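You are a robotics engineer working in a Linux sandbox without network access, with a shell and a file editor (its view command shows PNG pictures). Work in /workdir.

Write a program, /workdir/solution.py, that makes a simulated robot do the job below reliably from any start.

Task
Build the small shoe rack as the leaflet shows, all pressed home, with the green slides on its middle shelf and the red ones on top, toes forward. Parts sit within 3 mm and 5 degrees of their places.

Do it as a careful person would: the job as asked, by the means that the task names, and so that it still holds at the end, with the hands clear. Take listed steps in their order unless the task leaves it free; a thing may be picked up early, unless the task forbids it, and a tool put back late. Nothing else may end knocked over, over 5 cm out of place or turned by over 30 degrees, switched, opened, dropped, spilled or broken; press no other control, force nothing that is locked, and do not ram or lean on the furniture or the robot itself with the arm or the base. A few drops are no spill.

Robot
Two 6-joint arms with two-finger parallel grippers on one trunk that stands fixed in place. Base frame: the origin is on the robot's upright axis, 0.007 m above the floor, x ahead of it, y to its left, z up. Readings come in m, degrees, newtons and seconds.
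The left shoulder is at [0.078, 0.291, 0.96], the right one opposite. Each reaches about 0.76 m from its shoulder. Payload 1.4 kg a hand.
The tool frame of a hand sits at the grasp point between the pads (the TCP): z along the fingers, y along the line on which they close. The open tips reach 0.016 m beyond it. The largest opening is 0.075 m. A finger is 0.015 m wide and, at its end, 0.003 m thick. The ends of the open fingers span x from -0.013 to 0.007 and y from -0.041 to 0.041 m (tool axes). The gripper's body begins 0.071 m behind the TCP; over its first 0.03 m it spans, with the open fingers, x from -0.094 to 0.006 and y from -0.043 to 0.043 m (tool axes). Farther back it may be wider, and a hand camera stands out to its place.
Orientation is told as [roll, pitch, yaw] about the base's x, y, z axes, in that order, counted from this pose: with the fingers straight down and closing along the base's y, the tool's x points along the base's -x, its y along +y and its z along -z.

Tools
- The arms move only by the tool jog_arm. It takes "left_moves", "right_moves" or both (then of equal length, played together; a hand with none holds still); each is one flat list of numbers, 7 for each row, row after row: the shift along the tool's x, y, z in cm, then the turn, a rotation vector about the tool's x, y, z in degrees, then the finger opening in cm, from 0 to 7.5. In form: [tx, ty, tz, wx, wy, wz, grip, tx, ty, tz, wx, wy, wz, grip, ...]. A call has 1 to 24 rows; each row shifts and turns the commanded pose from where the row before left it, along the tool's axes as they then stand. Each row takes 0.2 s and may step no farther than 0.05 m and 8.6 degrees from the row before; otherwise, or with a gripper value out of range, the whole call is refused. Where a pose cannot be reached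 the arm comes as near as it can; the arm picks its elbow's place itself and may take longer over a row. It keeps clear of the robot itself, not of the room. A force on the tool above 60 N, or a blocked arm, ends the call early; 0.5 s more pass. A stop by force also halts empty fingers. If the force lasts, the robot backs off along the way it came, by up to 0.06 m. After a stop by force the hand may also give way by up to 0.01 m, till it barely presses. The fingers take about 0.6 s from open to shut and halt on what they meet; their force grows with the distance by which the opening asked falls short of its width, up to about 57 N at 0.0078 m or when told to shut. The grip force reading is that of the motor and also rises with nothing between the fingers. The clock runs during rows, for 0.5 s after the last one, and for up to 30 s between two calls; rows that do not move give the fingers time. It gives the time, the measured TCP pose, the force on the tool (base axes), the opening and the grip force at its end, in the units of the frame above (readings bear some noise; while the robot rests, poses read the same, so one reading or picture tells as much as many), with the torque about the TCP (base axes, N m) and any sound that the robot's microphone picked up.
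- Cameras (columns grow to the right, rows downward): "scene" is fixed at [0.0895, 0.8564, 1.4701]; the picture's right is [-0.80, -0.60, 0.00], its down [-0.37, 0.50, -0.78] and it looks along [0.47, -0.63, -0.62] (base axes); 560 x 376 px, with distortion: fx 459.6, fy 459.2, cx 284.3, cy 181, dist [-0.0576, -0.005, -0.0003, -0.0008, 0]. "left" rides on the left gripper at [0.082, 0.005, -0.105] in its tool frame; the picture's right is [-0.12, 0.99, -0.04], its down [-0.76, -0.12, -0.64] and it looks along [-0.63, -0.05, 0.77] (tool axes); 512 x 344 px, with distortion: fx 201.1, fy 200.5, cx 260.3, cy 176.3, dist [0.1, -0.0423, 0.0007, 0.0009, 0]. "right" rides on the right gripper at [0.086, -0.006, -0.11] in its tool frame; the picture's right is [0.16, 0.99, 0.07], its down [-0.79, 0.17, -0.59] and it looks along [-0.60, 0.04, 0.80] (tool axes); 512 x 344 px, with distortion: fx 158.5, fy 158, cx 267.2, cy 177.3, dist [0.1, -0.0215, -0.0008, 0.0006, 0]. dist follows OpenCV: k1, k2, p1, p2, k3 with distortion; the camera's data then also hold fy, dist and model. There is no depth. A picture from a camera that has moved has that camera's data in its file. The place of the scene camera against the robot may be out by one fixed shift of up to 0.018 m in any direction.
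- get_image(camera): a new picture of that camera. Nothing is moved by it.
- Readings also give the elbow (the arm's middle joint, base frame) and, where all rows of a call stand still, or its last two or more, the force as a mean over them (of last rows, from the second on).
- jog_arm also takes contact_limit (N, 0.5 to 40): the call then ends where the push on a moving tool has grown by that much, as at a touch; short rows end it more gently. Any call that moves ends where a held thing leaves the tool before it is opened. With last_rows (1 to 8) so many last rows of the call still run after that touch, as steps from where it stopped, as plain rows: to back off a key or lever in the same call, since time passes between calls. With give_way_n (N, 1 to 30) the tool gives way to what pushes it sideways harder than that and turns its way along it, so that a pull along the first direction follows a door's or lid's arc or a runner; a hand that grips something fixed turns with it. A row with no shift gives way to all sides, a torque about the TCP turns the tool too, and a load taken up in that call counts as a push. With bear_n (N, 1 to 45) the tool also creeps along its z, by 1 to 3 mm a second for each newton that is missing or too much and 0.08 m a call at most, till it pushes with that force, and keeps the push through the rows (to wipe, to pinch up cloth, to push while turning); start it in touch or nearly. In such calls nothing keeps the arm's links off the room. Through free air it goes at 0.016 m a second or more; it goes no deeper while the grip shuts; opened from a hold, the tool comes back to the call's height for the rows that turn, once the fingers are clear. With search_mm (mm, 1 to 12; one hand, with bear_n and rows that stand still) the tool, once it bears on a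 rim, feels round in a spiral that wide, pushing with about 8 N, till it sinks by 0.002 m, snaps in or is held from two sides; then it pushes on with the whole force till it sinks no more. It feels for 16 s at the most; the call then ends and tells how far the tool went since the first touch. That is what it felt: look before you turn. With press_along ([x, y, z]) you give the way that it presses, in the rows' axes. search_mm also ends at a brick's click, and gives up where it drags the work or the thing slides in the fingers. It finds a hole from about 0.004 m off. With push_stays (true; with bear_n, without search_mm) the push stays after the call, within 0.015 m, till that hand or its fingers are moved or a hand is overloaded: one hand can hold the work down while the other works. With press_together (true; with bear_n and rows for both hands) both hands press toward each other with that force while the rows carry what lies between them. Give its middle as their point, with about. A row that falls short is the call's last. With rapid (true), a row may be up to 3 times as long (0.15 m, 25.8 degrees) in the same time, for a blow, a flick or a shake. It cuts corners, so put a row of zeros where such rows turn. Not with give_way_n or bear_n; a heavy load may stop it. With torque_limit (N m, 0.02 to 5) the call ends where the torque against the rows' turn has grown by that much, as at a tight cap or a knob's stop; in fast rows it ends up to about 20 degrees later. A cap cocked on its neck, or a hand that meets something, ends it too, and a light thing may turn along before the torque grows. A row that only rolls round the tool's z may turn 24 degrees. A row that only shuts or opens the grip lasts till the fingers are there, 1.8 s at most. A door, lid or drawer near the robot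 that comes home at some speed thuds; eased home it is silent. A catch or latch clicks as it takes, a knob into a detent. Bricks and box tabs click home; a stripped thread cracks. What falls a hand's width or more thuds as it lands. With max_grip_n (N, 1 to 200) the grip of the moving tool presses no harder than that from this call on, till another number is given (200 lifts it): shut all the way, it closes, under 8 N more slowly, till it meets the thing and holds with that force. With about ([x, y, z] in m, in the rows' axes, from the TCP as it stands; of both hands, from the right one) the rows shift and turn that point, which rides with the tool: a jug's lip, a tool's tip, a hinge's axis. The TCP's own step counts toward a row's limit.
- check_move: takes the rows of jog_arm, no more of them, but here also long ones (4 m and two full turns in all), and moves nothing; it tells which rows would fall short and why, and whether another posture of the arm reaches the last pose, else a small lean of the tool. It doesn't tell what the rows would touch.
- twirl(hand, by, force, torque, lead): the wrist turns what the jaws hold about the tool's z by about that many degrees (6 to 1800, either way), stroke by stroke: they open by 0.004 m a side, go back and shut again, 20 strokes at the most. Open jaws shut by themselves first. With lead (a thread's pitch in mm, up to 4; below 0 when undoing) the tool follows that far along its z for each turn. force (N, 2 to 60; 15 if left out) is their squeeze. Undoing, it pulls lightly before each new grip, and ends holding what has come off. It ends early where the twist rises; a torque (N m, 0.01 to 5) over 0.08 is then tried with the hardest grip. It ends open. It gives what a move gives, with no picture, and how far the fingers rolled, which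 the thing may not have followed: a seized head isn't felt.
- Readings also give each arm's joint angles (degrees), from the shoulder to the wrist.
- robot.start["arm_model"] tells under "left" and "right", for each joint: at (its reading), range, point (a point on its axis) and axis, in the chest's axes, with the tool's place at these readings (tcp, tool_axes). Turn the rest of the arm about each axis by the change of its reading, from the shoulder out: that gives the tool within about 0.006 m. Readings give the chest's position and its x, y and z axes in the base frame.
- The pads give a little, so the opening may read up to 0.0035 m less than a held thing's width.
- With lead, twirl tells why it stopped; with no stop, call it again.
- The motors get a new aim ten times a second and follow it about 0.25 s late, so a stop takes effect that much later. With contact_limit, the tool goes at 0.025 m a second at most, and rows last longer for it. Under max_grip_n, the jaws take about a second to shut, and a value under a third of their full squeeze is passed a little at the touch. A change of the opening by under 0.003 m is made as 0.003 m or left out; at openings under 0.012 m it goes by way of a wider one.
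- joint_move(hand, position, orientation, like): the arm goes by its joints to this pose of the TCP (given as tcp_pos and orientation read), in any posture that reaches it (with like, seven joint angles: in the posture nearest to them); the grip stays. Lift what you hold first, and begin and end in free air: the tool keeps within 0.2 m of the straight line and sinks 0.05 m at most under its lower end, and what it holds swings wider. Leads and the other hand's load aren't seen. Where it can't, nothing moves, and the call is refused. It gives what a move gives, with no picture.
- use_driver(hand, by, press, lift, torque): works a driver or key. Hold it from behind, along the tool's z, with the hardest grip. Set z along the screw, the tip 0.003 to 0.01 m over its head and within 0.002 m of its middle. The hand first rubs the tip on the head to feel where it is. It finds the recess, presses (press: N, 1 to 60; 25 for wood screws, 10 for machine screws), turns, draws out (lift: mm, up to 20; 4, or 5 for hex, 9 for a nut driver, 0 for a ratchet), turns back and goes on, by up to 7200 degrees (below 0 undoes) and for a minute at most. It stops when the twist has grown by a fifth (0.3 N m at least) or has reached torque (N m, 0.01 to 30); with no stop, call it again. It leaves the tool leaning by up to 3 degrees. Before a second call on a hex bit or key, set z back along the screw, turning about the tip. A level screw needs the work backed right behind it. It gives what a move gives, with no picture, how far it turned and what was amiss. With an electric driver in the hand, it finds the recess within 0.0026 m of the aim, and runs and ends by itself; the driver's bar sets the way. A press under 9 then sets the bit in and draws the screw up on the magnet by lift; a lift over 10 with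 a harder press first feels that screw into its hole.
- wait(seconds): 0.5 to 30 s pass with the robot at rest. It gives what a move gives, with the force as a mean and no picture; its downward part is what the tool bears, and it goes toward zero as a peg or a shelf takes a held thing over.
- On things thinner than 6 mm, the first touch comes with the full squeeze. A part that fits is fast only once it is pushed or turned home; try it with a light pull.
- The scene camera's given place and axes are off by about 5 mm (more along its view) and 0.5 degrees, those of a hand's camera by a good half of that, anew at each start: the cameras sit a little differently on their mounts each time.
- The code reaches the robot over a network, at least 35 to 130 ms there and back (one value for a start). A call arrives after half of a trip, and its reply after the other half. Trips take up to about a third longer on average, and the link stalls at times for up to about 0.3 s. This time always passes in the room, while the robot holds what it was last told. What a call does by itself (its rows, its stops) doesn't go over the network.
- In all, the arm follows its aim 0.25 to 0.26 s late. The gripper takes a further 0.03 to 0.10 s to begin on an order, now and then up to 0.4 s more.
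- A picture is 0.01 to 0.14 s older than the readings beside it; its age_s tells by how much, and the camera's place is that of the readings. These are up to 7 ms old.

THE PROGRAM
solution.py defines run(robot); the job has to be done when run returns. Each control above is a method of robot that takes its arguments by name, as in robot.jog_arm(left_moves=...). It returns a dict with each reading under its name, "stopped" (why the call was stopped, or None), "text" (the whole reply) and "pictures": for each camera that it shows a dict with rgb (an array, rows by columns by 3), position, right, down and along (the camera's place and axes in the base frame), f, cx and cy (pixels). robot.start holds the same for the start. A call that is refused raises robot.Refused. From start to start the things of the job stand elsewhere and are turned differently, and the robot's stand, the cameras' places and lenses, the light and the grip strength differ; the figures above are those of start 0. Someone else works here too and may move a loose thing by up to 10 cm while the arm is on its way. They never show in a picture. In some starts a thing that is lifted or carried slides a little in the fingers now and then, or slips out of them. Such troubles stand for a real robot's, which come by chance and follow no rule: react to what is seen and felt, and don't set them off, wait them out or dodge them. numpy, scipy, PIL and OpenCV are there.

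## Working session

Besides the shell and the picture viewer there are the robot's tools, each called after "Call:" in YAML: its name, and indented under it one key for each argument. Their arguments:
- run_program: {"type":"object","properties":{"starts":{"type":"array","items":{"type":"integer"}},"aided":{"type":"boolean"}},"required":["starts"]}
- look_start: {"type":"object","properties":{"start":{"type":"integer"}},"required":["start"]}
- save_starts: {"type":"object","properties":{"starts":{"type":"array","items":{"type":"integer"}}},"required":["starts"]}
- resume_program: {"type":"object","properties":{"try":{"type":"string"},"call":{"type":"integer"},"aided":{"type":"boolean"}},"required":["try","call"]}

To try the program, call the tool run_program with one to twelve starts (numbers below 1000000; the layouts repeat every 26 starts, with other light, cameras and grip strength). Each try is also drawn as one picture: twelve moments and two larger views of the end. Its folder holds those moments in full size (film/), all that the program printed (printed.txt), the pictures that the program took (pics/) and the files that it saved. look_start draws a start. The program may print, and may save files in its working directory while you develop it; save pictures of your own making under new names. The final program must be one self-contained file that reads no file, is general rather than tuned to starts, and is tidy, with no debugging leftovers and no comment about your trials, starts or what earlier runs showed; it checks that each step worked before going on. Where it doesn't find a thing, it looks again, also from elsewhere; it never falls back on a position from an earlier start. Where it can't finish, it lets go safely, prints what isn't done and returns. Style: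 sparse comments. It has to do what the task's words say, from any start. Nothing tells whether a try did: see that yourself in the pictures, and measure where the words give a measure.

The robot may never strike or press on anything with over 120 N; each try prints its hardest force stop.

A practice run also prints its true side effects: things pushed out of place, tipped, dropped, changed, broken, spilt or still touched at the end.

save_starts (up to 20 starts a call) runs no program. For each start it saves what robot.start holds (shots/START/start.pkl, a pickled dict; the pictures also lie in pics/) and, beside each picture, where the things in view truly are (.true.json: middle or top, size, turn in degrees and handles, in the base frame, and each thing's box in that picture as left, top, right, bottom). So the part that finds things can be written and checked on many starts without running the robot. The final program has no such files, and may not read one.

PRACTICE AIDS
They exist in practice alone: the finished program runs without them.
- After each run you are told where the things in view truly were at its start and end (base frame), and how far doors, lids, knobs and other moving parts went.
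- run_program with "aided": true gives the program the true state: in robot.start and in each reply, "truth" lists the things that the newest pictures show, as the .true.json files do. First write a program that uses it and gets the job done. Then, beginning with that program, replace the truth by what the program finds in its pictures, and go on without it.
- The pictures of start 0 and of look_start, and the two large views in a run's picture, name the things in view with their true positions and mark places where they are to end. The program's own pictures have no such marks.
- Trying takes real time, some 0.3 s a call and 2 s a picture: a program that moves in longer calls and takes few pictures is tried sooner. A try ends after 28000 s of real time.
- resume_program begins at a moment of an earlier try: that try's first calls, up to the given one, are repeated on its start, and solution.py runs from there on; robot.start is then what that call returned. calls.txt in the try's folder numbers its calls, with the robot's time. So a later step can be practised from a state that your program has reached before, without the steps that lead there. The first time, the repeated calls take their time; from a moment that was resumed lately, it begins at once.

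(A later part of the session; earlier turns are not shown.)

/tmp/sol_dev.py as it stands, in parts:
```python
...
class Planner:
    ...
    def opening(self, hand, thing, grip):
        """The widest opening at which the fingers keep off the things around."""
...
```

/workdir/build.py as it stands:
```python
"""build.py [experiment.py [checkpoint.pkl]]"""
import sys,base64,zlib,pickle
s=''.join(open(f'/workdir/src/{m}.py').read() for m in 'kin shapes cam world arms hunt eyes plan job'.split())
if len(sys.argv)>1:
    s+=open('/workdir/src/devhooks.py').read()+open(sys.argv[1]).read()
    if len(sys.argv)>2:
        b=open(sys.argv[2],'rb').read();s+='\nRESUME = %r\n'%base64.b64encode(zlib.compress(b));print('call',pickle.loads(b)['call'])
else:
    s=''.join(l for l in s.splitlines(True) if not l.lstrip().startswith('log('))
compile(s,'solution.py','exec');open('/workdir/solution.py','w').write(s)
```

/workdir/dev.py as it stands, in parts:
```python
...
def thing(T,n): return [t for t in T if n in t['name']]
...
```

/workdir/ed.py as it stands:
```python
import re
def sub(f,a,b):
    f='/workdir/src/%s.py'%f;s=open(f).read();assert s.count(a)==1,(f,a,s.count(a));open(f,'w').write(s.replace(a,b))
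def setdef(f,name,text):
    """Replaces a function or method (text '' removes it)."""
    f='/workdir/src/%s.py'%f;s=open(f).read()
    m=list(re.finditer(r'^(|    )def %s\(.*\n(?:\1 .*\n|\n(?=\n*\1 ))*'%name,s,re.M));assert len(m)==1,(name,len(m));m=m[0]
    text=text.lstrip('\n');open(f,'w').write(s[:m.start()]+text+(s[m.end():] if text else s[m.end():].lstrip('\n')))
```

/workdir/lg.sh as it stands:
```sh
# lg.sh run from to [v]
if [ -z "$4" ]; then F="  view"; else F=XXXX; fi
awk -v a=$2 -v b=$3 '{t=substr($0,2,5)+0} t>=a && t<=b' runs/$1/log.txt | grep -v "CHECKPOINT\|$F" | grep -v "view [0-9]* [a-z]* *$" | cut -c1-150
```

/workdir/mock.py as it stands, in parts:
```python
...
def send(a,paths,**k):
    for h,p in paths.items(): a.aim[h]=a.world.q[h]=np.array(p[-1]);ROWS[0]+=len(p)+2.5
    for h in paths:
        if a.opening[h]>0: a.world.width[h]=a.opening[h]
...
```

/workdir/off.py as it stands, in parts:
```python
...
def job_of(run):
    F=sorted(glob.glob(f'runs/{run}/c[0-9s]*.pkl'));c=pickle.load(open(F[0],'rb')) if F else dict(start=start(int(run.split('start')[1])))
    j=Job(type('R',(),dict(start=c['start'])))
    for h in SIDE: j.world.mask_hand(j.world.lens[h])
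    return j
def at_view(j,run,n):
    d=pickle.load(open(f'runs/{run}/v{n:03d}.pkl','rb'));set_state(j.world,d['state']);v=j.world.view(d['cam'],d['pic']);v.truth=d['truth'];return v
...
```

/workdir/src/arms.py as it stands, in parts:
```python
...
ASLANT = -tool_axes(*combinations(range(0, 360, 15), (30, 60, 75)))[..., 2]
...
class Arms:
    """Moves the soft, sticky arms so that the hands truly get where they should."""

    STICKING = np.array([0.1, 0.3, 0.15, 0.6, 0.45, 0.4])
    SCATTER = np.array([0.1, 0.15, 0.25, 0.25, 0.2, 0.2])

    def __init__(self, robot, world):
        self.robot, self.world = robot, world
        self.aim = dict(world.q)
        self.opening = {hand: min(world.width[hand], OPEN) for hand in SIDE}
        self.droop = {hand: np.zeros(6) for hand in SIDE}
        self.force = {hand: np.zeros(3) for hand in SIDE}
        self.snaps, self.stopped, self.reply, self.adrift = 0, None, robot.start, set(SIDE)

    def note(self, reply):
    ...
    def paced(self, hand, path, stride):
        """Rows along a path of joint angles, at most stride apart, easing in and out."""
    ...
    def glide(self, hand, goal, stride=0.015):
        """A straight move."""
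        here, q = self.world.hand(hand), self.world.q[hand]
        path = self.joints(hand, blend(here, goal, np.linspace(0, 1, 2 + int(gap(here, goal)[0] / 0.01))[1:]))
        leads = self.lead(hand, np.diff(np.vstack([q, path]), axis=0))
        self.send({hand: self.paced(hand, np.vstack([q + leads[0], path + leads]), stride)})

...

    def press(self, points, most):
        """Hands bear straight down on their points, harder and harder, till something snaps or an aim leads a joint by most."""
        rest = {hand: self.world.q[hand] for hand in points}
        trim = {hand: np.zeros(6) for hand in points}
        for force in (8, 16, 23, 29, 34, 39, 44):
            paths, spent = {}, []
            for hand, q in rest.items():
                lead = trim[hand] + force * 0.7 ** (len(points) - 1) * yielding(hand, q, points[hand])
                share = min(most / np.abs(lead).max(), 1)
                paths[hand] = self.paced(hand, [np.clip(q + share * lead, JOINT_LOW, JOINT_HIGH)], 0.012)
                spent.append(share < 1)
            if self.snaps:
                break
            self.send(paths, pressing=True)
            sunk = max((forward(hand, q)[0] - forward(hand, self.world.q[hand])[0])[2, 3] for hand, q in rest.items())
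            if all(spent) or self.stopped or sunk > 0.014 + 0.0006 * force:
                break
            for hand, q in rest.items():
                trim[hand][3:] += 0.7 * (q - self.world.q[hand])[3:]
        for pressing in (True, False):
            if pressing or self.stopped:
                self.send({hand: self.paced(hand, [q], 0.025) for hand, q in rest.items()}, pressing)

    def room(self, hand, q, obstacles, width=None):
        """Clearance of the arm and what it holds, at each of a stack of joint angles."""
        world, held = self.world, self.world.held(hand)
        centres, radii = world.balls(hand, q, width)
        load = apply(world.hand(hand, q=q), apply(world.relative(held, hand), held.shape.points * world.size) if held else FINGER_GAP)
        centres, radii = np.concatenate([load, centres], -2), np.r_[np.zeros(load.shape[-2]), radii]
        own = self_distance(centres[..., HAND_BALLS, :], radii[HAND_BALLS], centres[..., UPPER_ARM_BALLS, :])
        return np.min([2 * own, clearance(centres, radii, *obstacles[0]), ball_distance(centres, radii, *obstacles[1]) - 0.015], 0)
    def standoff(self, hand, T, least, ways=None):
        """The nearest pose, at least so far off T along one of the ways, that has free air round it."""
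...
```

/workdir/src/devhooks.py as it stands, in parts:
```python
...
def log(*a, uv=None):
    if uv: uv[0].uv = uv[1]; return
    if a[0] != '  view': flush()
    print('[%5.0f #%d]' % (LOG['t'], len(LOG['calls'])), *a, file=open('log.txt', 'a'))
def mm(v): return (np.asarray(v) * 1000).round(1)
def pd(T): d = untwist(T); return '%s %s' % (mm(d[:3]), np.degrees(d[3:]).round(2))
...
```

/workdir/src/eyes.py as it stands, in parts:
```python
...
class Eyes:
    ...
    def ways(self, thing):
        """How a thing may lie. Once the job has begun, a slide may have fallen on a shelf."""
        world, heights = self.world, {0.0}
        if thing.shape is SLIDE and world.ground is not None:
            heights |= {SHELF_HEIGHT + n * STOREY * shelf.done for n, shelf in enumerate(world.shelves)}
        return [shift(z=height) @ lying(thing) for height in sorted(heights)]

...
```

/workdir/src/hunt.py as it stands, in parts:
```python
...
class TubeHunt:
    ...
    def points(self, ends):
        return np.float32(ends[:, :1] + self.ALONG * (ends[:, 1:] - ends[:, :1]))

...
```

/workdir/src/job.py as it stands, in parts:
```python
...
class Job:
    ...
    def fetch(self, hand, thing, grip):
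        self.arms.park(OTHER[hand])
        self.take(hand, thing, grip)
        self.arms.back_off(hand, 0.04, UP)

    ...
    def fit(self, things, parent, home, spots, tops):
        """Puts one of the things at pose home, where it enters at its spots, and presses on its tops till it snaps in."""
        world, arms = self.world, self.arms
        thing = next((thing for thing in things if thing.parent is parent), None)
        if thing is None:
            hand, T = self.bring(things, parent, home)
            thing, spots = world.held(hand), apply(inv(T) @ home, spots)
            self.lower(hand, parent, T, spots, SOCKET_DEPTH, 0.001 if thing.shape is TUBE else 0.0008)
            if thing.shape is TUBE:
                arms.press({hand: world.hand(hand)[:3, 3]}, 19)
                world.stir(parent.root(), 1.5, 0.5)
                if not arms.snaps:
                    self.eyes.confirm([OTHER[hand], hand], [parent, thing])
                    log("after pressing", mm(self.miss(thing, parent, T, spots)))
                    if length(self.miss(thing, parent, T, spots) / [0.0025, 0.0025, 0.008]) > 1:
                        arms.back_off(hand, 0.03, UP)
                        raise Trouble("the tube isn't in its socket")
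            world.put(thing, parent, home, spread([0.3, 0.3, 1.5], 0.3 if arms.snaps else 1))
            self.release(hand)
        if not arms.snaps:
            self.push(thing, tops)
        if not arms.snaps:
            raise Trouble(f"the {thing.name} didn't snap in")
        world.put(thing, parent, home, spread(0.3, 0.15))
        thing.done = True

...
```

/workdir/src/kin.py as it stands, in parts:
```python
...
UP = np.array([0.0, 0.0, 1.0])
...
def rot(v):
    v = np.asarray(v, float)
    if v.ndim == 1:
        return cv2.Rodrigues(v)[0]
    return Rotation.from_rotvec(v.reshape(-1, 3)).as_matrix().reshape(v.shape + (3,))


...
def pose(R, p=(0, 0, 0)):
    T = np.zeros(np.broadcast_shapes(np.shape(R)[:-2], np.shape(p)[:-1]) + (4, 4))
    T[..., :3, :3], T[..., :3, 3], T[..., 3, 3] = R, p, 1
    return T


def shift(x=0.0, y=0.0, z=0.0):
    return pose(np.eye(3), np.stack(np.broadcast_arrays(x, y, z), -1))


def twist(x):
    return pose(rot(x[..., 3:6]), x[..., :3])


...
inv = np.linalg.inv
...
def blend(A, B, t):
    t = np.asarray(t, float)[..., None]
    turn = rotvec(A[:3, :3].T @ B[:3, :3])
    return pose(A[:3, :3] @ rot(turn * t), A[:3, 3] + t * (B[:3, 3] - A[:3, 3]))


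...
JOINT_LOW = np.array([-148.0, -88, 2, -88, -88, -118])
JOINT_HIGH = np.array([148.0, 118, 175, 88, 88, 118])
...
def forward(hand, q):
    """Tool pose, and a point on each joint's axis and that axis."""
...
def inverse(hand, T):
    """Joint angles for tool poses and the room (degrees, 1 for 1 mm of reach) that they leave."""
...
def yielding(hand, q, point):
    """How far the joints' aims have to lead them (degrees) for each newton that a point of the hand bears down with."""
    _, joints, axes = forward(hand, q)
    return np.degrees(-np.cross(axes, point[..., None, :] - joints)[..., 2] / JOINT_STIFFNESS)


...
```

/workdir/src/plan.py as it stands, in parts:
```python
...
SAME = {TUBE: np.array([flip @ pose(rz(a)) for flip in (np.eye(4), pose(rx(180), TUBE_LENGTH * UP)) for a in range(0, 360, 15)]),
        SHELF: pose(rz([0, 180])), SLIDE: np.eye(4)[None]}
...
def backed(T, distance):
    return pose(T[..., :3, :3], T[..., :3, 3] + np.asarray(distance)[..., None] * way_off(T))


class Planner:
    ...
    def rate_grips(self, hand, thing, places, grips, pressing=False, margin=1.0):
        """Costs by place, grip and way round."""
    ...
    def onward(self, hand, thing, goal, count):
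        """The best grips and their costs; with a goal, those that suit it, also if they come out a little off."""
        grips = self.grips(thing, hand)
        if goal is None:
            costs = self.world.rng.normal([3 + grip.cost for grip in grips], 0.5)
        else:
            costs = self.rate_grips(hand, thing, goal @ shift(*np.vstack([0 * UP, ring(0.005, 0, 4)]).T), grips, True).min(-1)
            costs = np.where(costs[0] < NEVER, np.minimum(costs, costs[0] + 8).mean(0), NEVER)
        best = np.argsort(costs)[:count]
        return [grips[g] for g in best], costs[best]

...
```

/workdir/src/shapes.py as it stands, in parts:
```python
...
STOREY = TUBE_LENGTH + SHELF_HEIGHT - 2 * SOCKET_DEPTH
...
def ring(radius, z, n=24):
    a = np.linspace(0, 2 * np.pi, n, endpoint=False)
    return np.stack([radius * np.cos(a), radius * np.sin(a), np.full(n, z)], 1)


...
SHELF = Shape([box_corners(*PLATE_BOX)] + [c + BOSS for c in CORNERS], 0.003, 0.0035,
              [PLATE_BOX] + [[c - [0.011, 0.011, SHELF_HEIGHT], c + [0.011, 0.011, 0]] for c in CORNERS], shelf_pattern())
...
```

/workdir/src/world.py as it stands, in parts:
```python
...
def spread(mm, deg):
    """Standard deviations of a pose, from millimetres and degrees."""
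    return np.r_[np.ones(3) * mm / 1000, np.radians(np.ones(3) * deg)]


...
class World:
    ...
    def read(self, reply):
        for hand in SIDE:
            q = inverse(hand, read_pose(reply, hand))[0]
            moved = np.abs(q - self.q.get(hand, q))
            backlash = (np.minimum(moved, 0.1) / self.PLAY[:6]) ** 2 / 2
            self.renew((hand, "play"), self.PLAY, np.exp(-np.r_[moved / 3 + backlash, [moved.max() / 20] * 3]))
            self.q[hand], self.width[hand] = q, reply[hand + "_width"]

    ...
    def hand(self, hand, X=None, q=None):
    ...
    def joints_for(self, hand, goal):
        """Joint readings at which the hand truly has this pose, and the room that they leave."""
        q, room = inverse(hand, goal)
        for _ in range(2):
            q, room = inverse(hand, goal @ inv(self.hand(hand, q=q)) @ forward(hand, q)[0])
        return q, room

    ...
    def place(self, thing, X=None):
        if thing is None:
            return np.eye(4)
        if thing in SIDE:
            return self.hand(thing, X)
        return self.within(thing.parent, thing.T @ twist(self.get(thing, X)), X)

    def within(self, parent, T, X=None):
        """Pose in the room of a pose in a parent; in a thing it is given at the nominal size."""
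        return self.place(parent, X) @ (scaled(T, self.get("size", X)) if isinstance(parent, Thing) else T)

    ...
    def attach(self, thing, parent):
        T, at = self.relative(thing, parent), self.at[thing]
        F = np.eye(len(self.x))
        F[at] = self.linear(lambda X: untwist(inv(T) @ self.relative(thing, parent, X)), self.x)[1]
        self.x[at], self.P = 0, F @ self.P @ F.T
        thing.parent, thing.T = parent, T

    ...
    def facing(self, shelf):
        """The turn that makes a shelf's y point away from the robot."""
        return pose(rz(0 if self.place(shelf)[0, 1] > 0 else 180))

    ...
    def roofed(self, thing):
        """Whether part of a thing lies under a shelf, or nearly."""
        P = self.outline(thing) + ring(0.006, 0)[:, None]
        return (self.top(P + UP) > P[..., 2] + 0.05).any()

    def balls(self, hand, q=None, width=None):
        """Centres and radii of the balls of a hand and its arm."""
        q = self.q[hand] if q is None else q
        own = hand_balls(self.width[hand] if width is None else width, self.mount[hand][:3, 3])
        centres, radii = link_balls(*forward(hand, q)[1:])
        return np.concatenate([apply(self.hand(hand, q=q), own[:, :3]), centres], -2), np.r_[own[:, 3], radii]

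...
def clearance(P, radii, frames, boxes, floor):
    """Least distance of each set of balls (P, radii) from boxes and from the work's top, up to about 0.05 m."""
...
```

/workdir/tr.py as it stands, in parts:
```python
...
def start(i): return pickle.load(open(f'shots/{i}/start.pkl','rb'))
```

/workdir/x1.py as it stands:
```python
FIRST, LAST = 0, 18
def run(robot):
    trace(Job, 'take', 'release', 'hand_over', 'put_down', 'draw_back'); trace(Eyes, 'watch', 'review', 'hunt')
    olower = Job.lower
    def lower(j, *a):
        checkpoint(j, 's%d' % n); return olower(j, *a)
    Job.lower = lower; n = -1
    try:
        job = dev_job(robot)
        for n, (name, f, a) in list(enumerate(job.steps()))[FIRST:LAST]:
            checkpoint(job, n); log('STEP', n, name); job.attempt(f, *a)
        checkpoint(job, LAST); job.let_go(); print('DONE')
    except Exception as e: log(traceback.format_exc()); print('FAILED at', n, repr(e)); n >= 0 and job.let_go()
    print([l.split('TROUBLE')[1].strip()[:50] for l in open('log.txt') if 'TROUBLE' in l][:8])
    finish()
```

```bash
cd /workdir && T=$(grep "STEP 4" runs/047_start168/log.txt | cut -c2-6); T2=$(grep -m1 TROUBLE runs/047_start168/log.txt | cut -c2-6); bash lg.sh 047_start168 $T $T2 v | cut -c1-135 | tail -42
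```

```text
[  253 #203] slip [ 0.2 -0.2  0.5] [ 0.18 -0.08  0.07]
[  256 #206]   view 104 right cr1(81,1.00,0.6)
[  256 #206]   view 105 scene bl0(528,0.99,0.1) pi2(496,1.00,0.1) cr1(475,0.84,0.9)
[  256 #206] slip [-0.6 -0.1 -0.4] [0.18 0.04 0.13]
[  258 #209]   view 106 right bl0(390,0.95,1.9) cr1(80,1.00,0.2)
[  258 #209]   view 107 scene bl0(260,0.95,0.2) pi2(496,1.00,0.1) cr1(532,0.95,1.4)
[  258 #209] slip [ 1.2 -0.4 -1.2] [ 0.09  0.46 -0.  ]
[  258 #209] > watch left  
[  262 #213]   view 108 left bl0(326,0.93,0.4) cr1(389,0.84,0.5)
[  262 #213]   view 109 right bl0(406,0.97,0.6)
[  262 #213]   view 110 scene bl0(254,0.95,0.2) pi2(496,1.00,0.1) cr1(553,0.99,0.8)
[  266 #217]   view 111 right bl0(346,0.95,0.7)
[  266 #217]   view 112 left bl0(241,0.90,0.7) !cr1(144,0.30,1.4) cr1(417,0.86,1.1)
[  266 #217] seen [-4.7  1.3 -0.2] [ 2.   3.1 -0.1] [-3.7 -1.7  5.7] [3.  0.1 5.8] [-1.  -1.6  0.4] aim [0. 0.]
[  270 #220]   view 113 right bl0(318,0.90,0.4)
[  270 #220]   view 114 left bl0(215,0.89,0.2) cr1(437,0.89,0.4)
[  270 #220] seen [1.  0.1 3.4] [0.9 0.1 3.3] [0.9 0.1 2.9] [0.9 0.1 2.8] [-0.7 -1.1 -0.6] aim [0. 0.]
[  273 #223]   view 115 right bl0(323,0.91,0.9)
[  273 #223]   view 116 left bl0(221,0.92,0.2) cr1(441,0.90,0.3)
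[  273 #223] seen [ 0.3 -1.9  1.1] [-1.1 -2.3  1.9] [ 0.2 -1.3  2. ] [-1.3 -1.6  2.8] [-1.1 -0.3  1. ] aim [0. 0.]
[  275 #226]   view 117 right bl0(324,0.92,0.9)
[  275 #226]   view 118 left bl0(225,0.89,0.2) cr1(433,0.89,0.3)
[  275 #226] seen [ 0.4 -1.2  3.7] [-0.7 -1.4  2.2] [ 0.3 -0.7  4. ] [-0.8 -1.   2.5] [ 0.  -0.8  0.3] aim [0. 0.]
[  278 #229]   view 119 right bl0(317,0.90,0.8)
[  278 #229]   view 120 left bl0(218,0.91,0.1) cr1(442,0.90,0.1)
[  278 #229] seen [ 0.2 -0.8  2.4] [-0.8 -1.1  2.3] [ 0.1 -0.4  2.4] [-0.9 -0.6  2.4] [-0.6 -1.1  0.6] aim [0. 0.]
[  281 #232]   view 121 right bl0(325,0.92,0.6)
[  281 #232]   view 122 left bl0(214,0.90,0.2) cr1(453,0.92,0.1)
[  281 #232] seen [-0.5  0.4  2.2] [0.6 0.6 3.4] [-0.4 -0.1  1.8] [0.7 0.2 2.9] [-0.2 -2.1  0.7] aim [0. 0.]
[  283 #235]   view 123 right bl0(313,0.91,0.3)
[  283 #235]   view 124 left bl0(200,0.93,0.1) cr1(452,0.91,0.2)
[  283 #235] seen [-0.6  0.1 -6. ] [ 0.6  0.4 -3.3] [-0.4 -0.4 -5.8] [ 0.8 -0.1 -3.1] [ 0.  -1.3  0.4] aim [0. 0.]
[  285 #238]   view 125 right bl0(299,0.91,0.3)
[  285 #238]   view 126 left bl0(182,0.95,0.1) cr1(454,0.90,0.1)
[  285 #238] seen [ -0.5  -0.1 -12.3] [ 0.6  0.2 -8.7] [ -0.3  -0.5 -11.3] [ 0.7 -0.3 -7.7] [-0.9 -0.8  0.6] aim [0. 0.]
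[  285 #238] > release right
[  297 #243] push left 24.28364067561884 [0.003 0.    0.016]
[  301 #246]   view 127 left !cr1(79,0.17,0.9) !pi2(49,0.34,1.1) !cr1(72,0.15,1.4) !cr1(95,0.19,2.1) !cr1(109,0.23,1.8)
[  301 #246]   view 128 scene !cr1(67,0.16,0.3) !pi2(79,0.22,0.1) !cr1(71,0.17,0.2) !cr1(78,0.19,0.6) !cr1(94,0.23,0.8)
[  301 #246] TROUBLE the cream shelf isn't seen where it should be
[  301 #246] > draw_back
[  301 #246] > release left
```

View /workdir/runs/047_start168/film.png

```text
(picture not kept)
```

```bash
cd /workdir && cat > t43.py <<'EOF'
from off import *
np.set_printoptions(precision=1,suppress=True,linewidth=200)
run='047_start168';j=job_of(run);w=j.world;v=at_view(j,run,126);th=w.shelves[1];S=w.place(th)
for h,n,a0,q0,a1,q1,p,f,t in pickle.load(open(f'runs/{run}/moves.pkl','rb')):
    if 283<t<298: H=inv(S)@w.hand(h,q=q1);print(round(t),h,n,len(p),q1,mm(H[:3,3]),H[:3,2].round(2),f)
print(JOINT_LOW,JOINT_HIGH)
H=w.hand('right');q,room=w.joints_for('right',backed(H,np.arange(0,0.09,0.01)));print(room,q[-1])
EOF
python t43.py
```

```text
283 right sink 4 [ 54.6  48.8 120.  -86.8 -71.8 -94.2] [  1.4 -72.3  -5.3] [0.5 0.8 0.1] [ 0.  -1.3  0.4]
285 right sink 4 [ 54.6  49.6 119.7 -86.8 -71.9 -94. ] [  1.4 -72.2 -10.3] [0.5 0.8 0.1] [-0.9 -0.8  0.6]
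287 right relax 1 [ 54.6  49.4 119.9 -86.4 -71.9 -93.1] [  1.2 -72.6 -10.3] [0.5 0.8 0.1] [ 0.5  1.8 -3.1]
288 right grip 1 [ 54.6  49.4 119.8 -86.3 -71.9 -93.1] [  1.1 -72.2 -10.3] [0.5 0.8 0.1] [-0.1 -0.5  0.1]
289 right glide 1 [ 54.7  49.5 119.7 -87.  -71.9 -93.4] [  0.4 -72.4  -9.7] [0.5 0.8 0.1] [-0.1  0.8  0.2]
293 left travel 12 [ 38.1 -28.  110.2  70.    2.   -1.1] [-532.7 -162.2  128. ] [-0.2  0.4 -0.9] [-0.2  1.6  0.2]
297 right travel 16 [ -3.3 -30.4 112.   69.8   1.6  -0.4] [ 189.3 -307.6  117.3] [ 0.1  0.5 -0.9] [ 0.1  0.4 -0.4]
[-148.  -88.    2.  -88.  -88. -118.] [148. 118. 175.  88.  88. 118.]
[  1.2  -0.1  -1.4  -3.   -4.6  -6.6  -8.9 -11.8 -15.6] [  66.1   52.3  122.4 -103.6  -83.2 -105.8]
```

```bash
cd /workdir && python - <<'EOF'
from ed import *
setdef('arms','back_off','''
    def way_out(self, hand):
        """A pose in free air that the empty hand gets to, turning as it goes, with the least touching."""
        world = self.world
        moves = world.rng.normal([0, 0, -0.025, 0, 0, 0], spread([35, 12, 25], [6, 15, 6]), (2000, 1, 6))
        poses = world.hand(hand) @ twist(moves * np.linspace(0.1, 1, 10)[:, None])
        q, room = world.joints_for(hand, poses)
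        keep = np.argsort(-np.minimum(room, 1).min(1))[:400]
        obstacles = world.obstacles(hand, solid=False)
        touch = clearance(*world.balls(hand, q[keep]), *obstacles[0]).min(1, initial=0.003)
        return poses[keep[np.argmax(4 * touch + np.minimum(self.room(hand, q[keep, -1], obstacles), 0.02))], -1]

    def back_off(self, hand, least, way=None):
        world, held = self.world, self.world.held(hand)
        self.glide(hand, self.standoff(hand, world.hand(hand), least, ASLANT if held and world.roofed(held) else way))
        for _ in range(2):
            if not held and self.room(hand, world.q[hand], world.obstacles(hand, solid=False)) < 0.003:
                log("way out")
                self.glide(hand, self.way_out(hand), 0.008)
''')
sub('plan','''            costs = self.rate_grips(hand, thing, goal @ shift(*np.vstack([0 * UP, ring(0.005, 0, 4)]).T), grips, True).min(-1)
''','''            ways = np.vstack([0 * UP, ring(1, 0, 4)])
            sags = pose(rot(np.radians(5 if thing.shape is SHELF else 2) * ways[1:]))
            costs = self.rate_grips(hand, thing, goal @ np.vstack([shift(*0.005 * ways.T), sags]), grips, True).min(-1)
''')
EOF
cat >> t43.py <<'EOF'
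import time
w.attach(th,None);w.width['right']=j.arms.opening['right']=0.034
for k in range(4):
    t=time.time();G=j.arms.way_out('right');ob=w.obstacles('right',solid=False);q,r=w.joints_for('right',blend(H,G,np.linspace(0,1,9)))
    print(pd(inv(H)@G),mm(j.arms.room('right',q,ob)),mm(clearance(*w.balls('right',q),*ob[0])),r.min().round(1),round(time.time()-t,1))
print(j.arms.room('right',w.q['right'],ob))
import re
n=[int(m) for m in re.findall(r'hand_over.*\n.*view (\d+)',open(f'runs/{run}/log.txt').read())][0];v=at_view(j,run,n)
goal=w.within(w.shelves[0],w.facing(w.shelves[0])@shift(z=STOREY));g,c=j.planner.onward('right',th,goal,6)
for a,b in zip(g,c): q,r=w.joints_for('right',goal@SAME[SHELF]@a.T);print(round(b,1),mm(a.T[:3,3]),q[r.argmax()])
EOF
python t43.py | tail -11; sed -n '/^def blend/,/^def [a-ac-z]/p;/^def twist/,/^def untw/p' src/kin.py; T=$(grep -m1 TROUBLE runs/047_start176/log.txt | cut -c2-6); bash lg.sh 047_start176 $((T-50)) $((T+130)) | grep -v "slip\|> "| cut -c1-100
```

```text
[  3.8  -6.  -48.3] [-5.9  4.6 -7.6] [-9.6 -9.4 -6.9 -1.4  4.1  9.6 15.2 20.3 25. ] [ 5.6  5.5  5.4  5.2  6.7 11.  15.7 20.3 25. ] 1.2 0.3
[ 28.9   1.7 -81.4] [-4.4  2.8 -5.8] [-9.6 -7.3  3.3 13.8 23.7 23.6 23.5 27.6 25.4] [ 5.6  5.2  6.  14.  23.7 23.6 23.5 27.6 25.4] 1.2 0.3
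[ 20.5  -3.3 -52. ] [-10.3   0.5   4.8] [-9.6 -9.7 -4.1  2.8  9.7 16.6 23.  26.5 27.6] [ 5.6  5.8  5.7  6.7 11.1 16.8 23.  26.5 27.6] 1.2 0.3
[ -4.1  -5.3 -49.6] [-11.7   4.7   2.1] [-9.6 -9.4 -7.6 -2.5  2.6  7.7 12.8 17.5 21.8] [ 5.6  5.5  4.9  5.1  6.3  9.7 13.3 17.5 21.8] 1.2 0.2
-0.009611964225769043
3.2 [ 0.  68.3  0. ] [ 21.5  35.3  73.2  66.1  41.5 -78.5]
3.2 [ 0.  68.3  0. ] [ 22.6  35.5  72.1  66.8  38.5 -77.6]
3.2 [ 0.  68.3  0. ] [ 23.6  35.7  71.   67.6  35.4 -76.7]
3.3 [ 0.  68.3  0. ] [ 24.7  36.   69.7  68.5  32.4 -75.8]
3.3 [ 0.  68.3  0. ] [ 20.4  35.3  74.2  65.5  44.6 -79.5]
3.3 [ 0.  68.3  0. ] [ 25.8  36.4  68.4  69.5  29.3 -74.9]
def twist(x):
    return pose(rot(x[..., 3:6]), x[..., :3])


def untwist(T):
def blend(A, B, t):
    t = np.asarray(t, float)[..., None]
    turn = rotvec(A[:3, :3].T @ B[:3, :3])
    return pose(A[:3, :3] @ rot(turn * t), A[:3, 3] + t * (B[:3, 3] - A[:3, 3]))


def point_motion(P):
[  528 #386] grip miss [-0.1 -0.7 -0.1] [ 0.16  0.1  -0.14] nudge 0.0 40.0
[  530 #387] width 0.0145 0.015898033074171966
[  552 #402] seen [0.3 0.1 7.4] [ 2.4  1.9 -0.1] aim [0. 0.]
[  554 #405] seen [ 0.  -0.4 -5.7] [3.1 1.9 0.6] aim [0. 0.]
[  556 #408] seen [ 0.8 -0.5 -9.9] [3.  2.9 2.3] aim [0. 0.]
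[  566 #415] after pressing [[ 1.5 -0.2 20. ]]
[  568 #416] TROUBLE the tube isn't in its socket
[  592 #437] seen [-0.2  0.6  2.1] [3.3 3.4 0.5] aim [0. 0.]
[  595 #440] seen [-0.3  0.9 -4.3] [4.6 1.7 0.4] aim [0. 0.]
[  597 #443] seen [  0.    0.9 -10.1] [3.6 2.6 0.9] aim [0. 0.]
[  607 #450] after pressing [[-0.1  0.4 13.5]]
[  609 #451] TROUBLE the tube isn't in its socket
[  634 #472] seen [-0.5 -0.6  5.4] [4.5 1.5 0.3] aim [0. 0.]
[  637 #475] seen [ 0.4 -0.5 -3. ] [3.5 2.  1.1] aim [0. 0.]
[  639 #478] seen [ 1.4 -0.3 -8. ] [0.4 1.5 1.8] aim [0. 0.]
[  649 #485] after pressing [[ 0.7  0.  19.5]]
[  651 #486] TROUBLE the tube isn't in its socket
[  676 #507] seen [-1.4 -0.5  4.6] [ 3.6  1.7 -0.3] aim [0. 0.]
[  680 #510] seen [0.2 0.5 2.6] [3.5 2.6 0.6] aim [0. 0.]
[  682 #513] seen [-0.   0.5 -4.2] [2.5 1.6 0.8] aim [0. 0.]
[  684 #516] seen [ 0.1  0.3 -9.9] [ 1.8  2.1 -0.2] aim [0. 0.]
[  694 #523] after pressing [[-0.6  0.9  1.4]]
```

```bash
cd /workdir && cat > t44.py <<'EOF'
from off import *
R=[]
for d in sorted(sum((glob.glob(f'runs/{r}_start*') for r in sys.argv[1:]),[])):
    if not os.path.exists(d+'/moves.pkl'): continue
    M=pickle.load(open(d+'/moves.pkl','rb'));i=0
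    while i<len(M):
        if M[i][1]!='press': i+=1;continue
        k=i
        while k<len(M) and M[k][1]=='press': k+=1
        if len({m[0] for m in M[i:k]})==1:
            h=M[i][0];z=lambda q:1000*(forward(h,M[i][3])[0]-forward(h,q)[0])[2,3]
            R.append((M[k-1][7][2],d[5:],round(M[i][8]),' '.join('%.0f/%.0f:%.0f'%(z(m[4]),z(m[5]),m[7][2]) for m in M[i:k])))
        i=k
R.sort()
print(len(R),np.percentile([r[0] for r in R],[2,10,25,50,75,90,98]))
for r in R[:6]+R[::len(R)//8]+[r for r in R if '176' in r[1] and 540<r[2]<720]: print(*r[1:])
EOF
python t44.py 046 047
```

```text
161 [-4.18 -3.6  -2.4  -0.8   0.5   1.9   3.46]
047_start170 733 13/3:4 24/6:16 0/0:-6
046_start163 625 16/6:9 29/10:16 41/15:24 0/4:-5
047_start177 542 9/2:13 18/5:21 25/10:24 31/11:31 35/13:39 0/1:-5
046_start165 536 24/4:11 47/11:19 0/1:-4
046_start165 587 15/4:12 28/8:20 0/1:-4
047_start172 506 18/3:10 35/8:20 0/0:-4
047_start170 733 13/3:4 24/6:16 0/0:-6
046_start167 593 10/2:9 20/4:20 0/0:-3
047_start172 215 7/1:8 14/3:19 0/0:-2
046_start161 128 15/2:10 29/6:23 40/14:25 0/0:-1
046_start164 787 11/3:8 22/7:19 0/3:-1
047_start177 119 9/2:13 17/4:22 24/9:24 0/1:-0
047_start171 180 0/-1:0
046_start55 890 21/4:12 40/8:19 54/15:24 66/18:33 75/21:38 0/1:2
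047_start174 529 22/5:12 43/11:19 0/2:4
047_start176 558 36/5:7 70/12:18 98/21:23 115/25:29 0/0:-0
047_start176 686 37/6:7 71/11:18 99/21:22 118/25:29 0/0:0
047_start176 641 36/5:6 70/10:18 97/22:22 117/25:28 0/-0:1
047_start176 599 37/6:6 69/12:18 97/21:23 117/26:28 0/-1:2
```

```bash
cd /workdir && python - <<'EOF'
from ed import *
setdef('arms','press','''
    def press(self, points, most):
        """Hands bear straight down on their points, harder and harder, till something snaps or an aim leads a joint by most."""
        rest = {hand: self.world.q[hand] for hand in points}
        trim = {hand: np.zeros(6) for hand in points}

        def sunk(hand):
            return (forward(hand, rest[hand])[0] - forward(hand, self.world.q[hand])[0])[2, 3]

        for force in (8, 16, 23, 29, 34, 39, 44):
            paths, spent = {}, []
            for hand, q in rest.items():
                lead = trim[hand] + force * 0.7 ** (len(points) - 1) * yielding(hand, q, points[hand])
                share = min(most / np.abs(lead).max(), 1)
                paths[hand] = self.paced(hand, [np.clip(q + share * lead, JOINT_LOW, JOINT_HIGH)], 0.012)
                spent.append(share < 1)
            if self.snaps:
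                break
            self.send(paths, pressing=True)
            if all(spent) or self.stopped or max(map(sunk, rest)) > 0.014 + 0.0006 * force:
                break
            for hand, q in rest.items():
                trim[hand][3:] += 0.7 * (q - self.world.q[hand])[3:]
        for hand, q in rest.items():  # only what the arm has bent is taken back, lest fingers that have slid pull the part out
            lowered = shift(z=min(self.BENDING * self.force[hand][2] - sunk(hand), 0)) @ forward(hand, q)[0]
            rest[hand] = np.clip(inverse(hand, lowered)[0], JOINT_LOW, JOINT_HIGH)
        for pressing in (True, False):
            if pressing or self.stopped:
                self.send({hand: self.paced(hand, [q], 0.025) for hand, q in rest.items()}, pressing)
''')
sub('arms','''    SCATTER = np.array([0.1, 0.15, 0.25, 0.25, 0.2, 0.2])
''','''    SCATTER = np.array([0.1, 0.15, 0.25, 0.25, 0.2, 0.2])
    BENDING = 0.00033  # metres for each newton on the hand
''')
sub('job','''                arms.press({hand: world.hand(hand)[:3, 3]}, 19)
''','''                start = world.hand(hand)[:3, 3]
                arms.press({hand: start}, 19)
                thing.T = shift(*(start[2] - world.hand(hand)[2, 3]) * world.hand(hand)[2, :3]) @ thing.T
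''')
EOF
bash lg.sh 047_start176 694 740 | cut -c1-100; echo; T=$(grep -m1 "left the tool" runs/047_start170/log.txt | cut -c2-6); bash lg.sh 047_start170 $((T-12)) $((T+190)) | grep -v "slip\|miss"| cut -c1-90 | head -48
```

```text
[  694 #523] after pressing [[-0.6  0.9  1.4]]
[  694 #523] > release right
[  707 #528] push right 90.15541671963517 [ 0.005  0.    -0.04 ]
[  722 #538] push miss [-0.5 -0.3  0.4] [-0.02 -0.13  0.31]
[  731 #542] ROBOT None ['heard: snap']
[  735 #545] STEP 8 a tube on the cream shelf
[  735 #545] > take right tube12 tilt 66

[  961 #759] width 0.0371 0.059866077079139296
[  963 #760] > put_down left 
[  969 #760] ROBOT stopped in row 6 (left hand): the held thing left the tool; the command
[  969 #761] TROUBLE a move ended early: stopped in row 6 (left hand): the held thing left
[  969 #761] > draw_back
[  972 #765] > review
[  977 #770] > put_down left 
[  985 #774] > release left
[  996 #778] > take right red slide6 tilt 45
[ 1002 #781] TROUBLE the red slide isn't seen where it should be
[ 1002 #781] > draw_back
[ 1005 #783] > review
[ 1024 #789] > take right red slide6 tilt 49
[ 1039 #800] width 0.0359 0.05986502084531882
[ 1052 #813] > watch left  
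[ 1062 #821] seen [-2.5  0.9  3.4] [-2.5  1.   3.5] [ 2.8 -1.   0.5] aim [0. 0.]
[ 1065 #824] seen [0.5 1.  2.9] [0.5 1.1 2.7] [2.3 0.9 0.9] aim [0. 0.]
[ 1068 #827] seen [-0.4 -1.   2.8] [-0.4 -0.7  3.1] [3.3 0.5 1.3] aim [0. 0.]
[ 1070 #830] seen [ 0.3 -4.3 -0.5] [ 0.3 -4.   0.2] [ 1.8 -0.3  0.4] aim [0. 0.]
[ 1070 #830] landed beside
[ 1075 #833] seen [-1.8  0.7  3.5] [-1.7  2.6  3.6] [3.3 0.5 0.3] aim [-0.3  1.5]
[ 1078 #836] seen [1.1 3.  2.1] [1.  1.7 2.2] [2.6 0.3 0.3] aim [-0.3  1.5]
[ 1081 #839] seen [-0.6  0.5  3.6] [-0.5  1.3  3.2] [2.3 1.1 1.1] aim [-0.3  1.5]
[ 1083 #842] seen [-0.2 -3.2 -0.2] [-0.2 -2.7  0.7] [1.1 0.9 2.5] aim [-0.3  1.5]
[ 1083 #842] landed beside
[ 1091 #850] seen [-0.3  2.8  4.8] [-0.3  2.9  4.9] [2.2 0.  0.7] aim [-0.3  1.7]
[ 1093 #853] seen [ 0.6 -3.  -1.4] [ 0.6 -4.  -0.3] [1.1 0.2 2.2] aim [-0.3  1.7]
[ 1093 #853] landed beside
[ 1098 #856] seen [-0.1  1.6  2.6] [-0.1 -0.1  1.6] [3.2 1.3 0.6] aim [-0.4  1.8]
[ 1102 #859] seen [-1.2  6.7  5.1] [-1.2  2.1  3. ] [2.9 0.  0.8] aim [-0.4  1.8]
[ 1105 #862] seen [-0.1  2.3  4.1] [0.1 4.8 4.4] [1.8 0.1 1.6] aim [-0.4  1.8]
[ 1109 #865] seen [-0.4 -1.5  1.7] [-0.   2.7  3.4] [ 2.2 -0.3  1.6] aim [-0.4  1.8]
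[ 1113 #868] seen [-1.6  2.3  3.3] [-1.7  1.6  2.7] [2.6 0.  1.3] aim [-0.4  1.8]
[ 1115 #871] seen [-1.4  3.6  1.9] [-1.3 -2.4  1.2] [0.6 0.5 2.3] aim [-0.4  1.8]
[ 1115 #871] landed beside
[ 1117 #872] > watch left  
[ 1127 #880] seen [1.1 5.4 4.8] [1.  2.3 3.2] [2.8 0.2 1.1] aim [-0.4  1.6]
[ 1130 #883] seen [-3.6  3.2  2.7] [-3.5  3.2  4.7] [2.5 0.2 1. ] aim [-0.4  1.6]
[ 1134 #886] seen [2.7 1.9 3.2] [2.7 2.8 1.7] [1.4 1.  1.1] aim [-0.4  1.6]
[ 1138 #889] seen [-6.2  4.   4.4] [-6.2  1.2  5.4] [2.4 1.  1.3] aim [-0.4  1.6]
[ 1141 #892] seen [-1.3  1.2  2.7] [-1.2  1.8  1.2] [3.  0.2 1.8] aim [-0.4  1.6]
[ 1143 #895] seen [-2.  -1.9 -1.9] [-1.8  0.1 -0.4] [1.2 0.4 2.9] aim [-0.4  1.6]
[ 1143 #895] landed beside
[ 1148 #898] seen [ 2.4 -2.5  5.1] [2.6 0.1 4.9] [1.9 0.5 0.4] aim [-0.2  1.6]
[ 1156 #906] seen [2.2 8.5 6.8] [2.2 5.9 4.2] [1.4 0.3 0.5] aim [-0.2  1.6]
```

```bash
cd /workdir && cat > t45.py <<'EOF'
from off import *
import re
R=[]
for d in sorted(sum((glob.glob(f'runs/{r}_start*') for r in sys.argv[1:]),[])):
    if not os.path.exists(d+'/moves.pkl'): continue
    M=pickle.load(open(d+'/moves.pkl','rb'));n=0;kind=None;t0=None
    for l in open(d+'/log.txt'):
        if 'STEP' in l: kind='tube' if 'tube' in l else 'slide' if 'slide' in l else 'shelf'
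        if '] seen' in l:
            n+=1
            if n==1: t0=float(l[1:6])
        if n and ('> release' in l or 'TROUBLE' in l):
            m=min((m for m in M if m[1]=='approach'),key=lambda m:abs(m[8]-t0));R.append((kind,n,m[5],d[5:],t0));n=0
np.set_printoptions(precision=0,suppress=True)
for kind in('tube','shelf','slide'):
    A=[r for r in R if r[0]==kind];n=np.array([r[1] for r in A]);Q=np.array([r[2] for r in A])
    for nm,x,b in(('j5',np.abs(Q[:,4]),[0,30,50,60,70,77,90]),('j3',Q[:,2],[0,25,35,50,80,120,180])):
        print(kind,nm,' '.join('%d-%d: %d %.1f |'%(a,c,((x>=a)&(x<c)).sum(),n[(x>=a)&(x<c)].mean()) for a,c in zip(b,b[1:]) if ((x>=a)&(x<c)).any()))
for r in sorted(R,key=lambda r:-r[1])[:14]: print(*r)
EOF
python t45.py 036 041 042 043 044 046 047; grep -B4 "out of reach" runs/047_start176/log.txt | cut -c1-120
```

```text
[ 1117 #838] STEP 15 a red slide
[ 1125 #839] > take right red slide6 tilt 49
[ 1130 #842]   view 412 right !bl1(71,0.49,1.1) !cr2(26,0.33,1.7) re6(77,0.91,4.3)
[ 1130 #842]   view 413 scene bl1(198,0.89,0.2) cr2(122,0.82,0.2) pi0(377,0.99,0.4)
[ 1130 #842] TROUBLE a pose is out of reachTraceback (most recent call last):
  File "/workdir/t45.py", line 13, in <module>
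    m=min((m for m in M if m[1]=='approach'),key=lambda m:abs(m[8]-t0));R.append((kind,n,m[5],d[5:],t0));n=0
ValueError: min() iterable argument is empty
```

```bash
cd /workdir && python t45.py 041 042 043 044 046 047
```

```text
Traceback (most recent call last):
  File "/workdir/t45.py", line 13, in <module>
    m=min((m for m in M if m[1]=='approach'),key=lambda m:abs(m[8]-t0));R.append((kind,n,m[5],d[5:],t0));n=0
ValueError: min() iterable argument is empty
```

```bash
cd /workdir && sed -i "s/    for l in open(d+'\/log.txt'):/    for l in open(d+'\/log.txt') if any(m[1]=='approach' for m in M) else []:/" t45.py && python t45.py 034 035 036 041 042 043 044 046 047
```

```text
tube j5 0-30: 339 4.6 | 30-50: 50 4.1 | 50-60: 11 10.3 | 60-70: 3 4.7 |
tube j3 35-50: 5 8.6 | 50-80: 311 4.7 | 80-120: 85 4.3 | 120-180: 2 6.0 |
shelf j5 0-30: 47 7.8 | 30-50: 25 9.6 | 50-60: 13 8.5 | 60-70: 11 4.9 | 70-77: 4 9.8 | 77-90: 1 10.0 |
shelf j3 35-50: 3 6.0 | 50-80: 24 5.6 | 80-120: 34 6.0 | 120-180: 40 11.6 |
slide j5 0-30: 212 3.6 | 30-50: 24 3.5 | 50-60: 1 2.0 |
slide j3 35-50: 3 4.0 | 50-80: 189 3.7 | 80-120: 45 3.0 |
shelf 41 [-26. -11. 151. -52.  33. -91.] 034_start107 910.0
shelf 35 [ 15.   0. 145. -59. -10.  90.] 036_start150 753.0
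shelf 32 [-26.  13. 135. -57.   4. -93.] 036_start131 850.0
shelf 30 [-44.  16. 128. -55.  20. -93.] 046_start161 806.0
shelf 30 [-29. -11. 154. -59.  34. -89.] 046_start55 1037.0
slide 30 [ 9.  9. 79. 41. -7.  6.] 047_start170 1062.0
shelf 28 [-44.  16. 127. -55.  21. -93.] 046_start161 941.0
shelf 24 [-52.   7. 137. -45.  52. -93.] 046_start167 719.0
tube 24 [-14.  50.  40.  30. -55.  29.] 046_start55 707.0
shelf 22 [-46.  18. 126. -56.  24. -93.] 046_start161 1078.0
tube 21 [  5.  43.  63.   3.  52. -14.] 034_start108 609.0
tube 21 [ -6.  44.  65.  34. -20.  25.] 034_start127 102.0
tube 21 [ 31.  32.  59.  51.  28. -32.] 047_start175 618.0
tube 20 [-35.  50.  55.  58. -12.  40.] 046_start67 184.0
```

```bash
cd /workdir && df -h . | tail -1 && wc -l src/*.py && ls runs | tail -5 && du -sh runs && python build.py x1.py && wc -l solution.py
```

```text
/dev/vda        252G   51G   31G  63% /
   260 src/arms.py
   170 src/cam.py
   104 src/devhooks.py
   246 src/eyes.py
   108 src/hunt.py
   348 src/job.py
   198 src/kin.py
   257 src/plan.py
   184 src/shapes.py
   506 src/world.py
  2381 total
047_start173
047_start174
047_start175
047_start176
047_start177
49G	runs
2396 solution.py
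```

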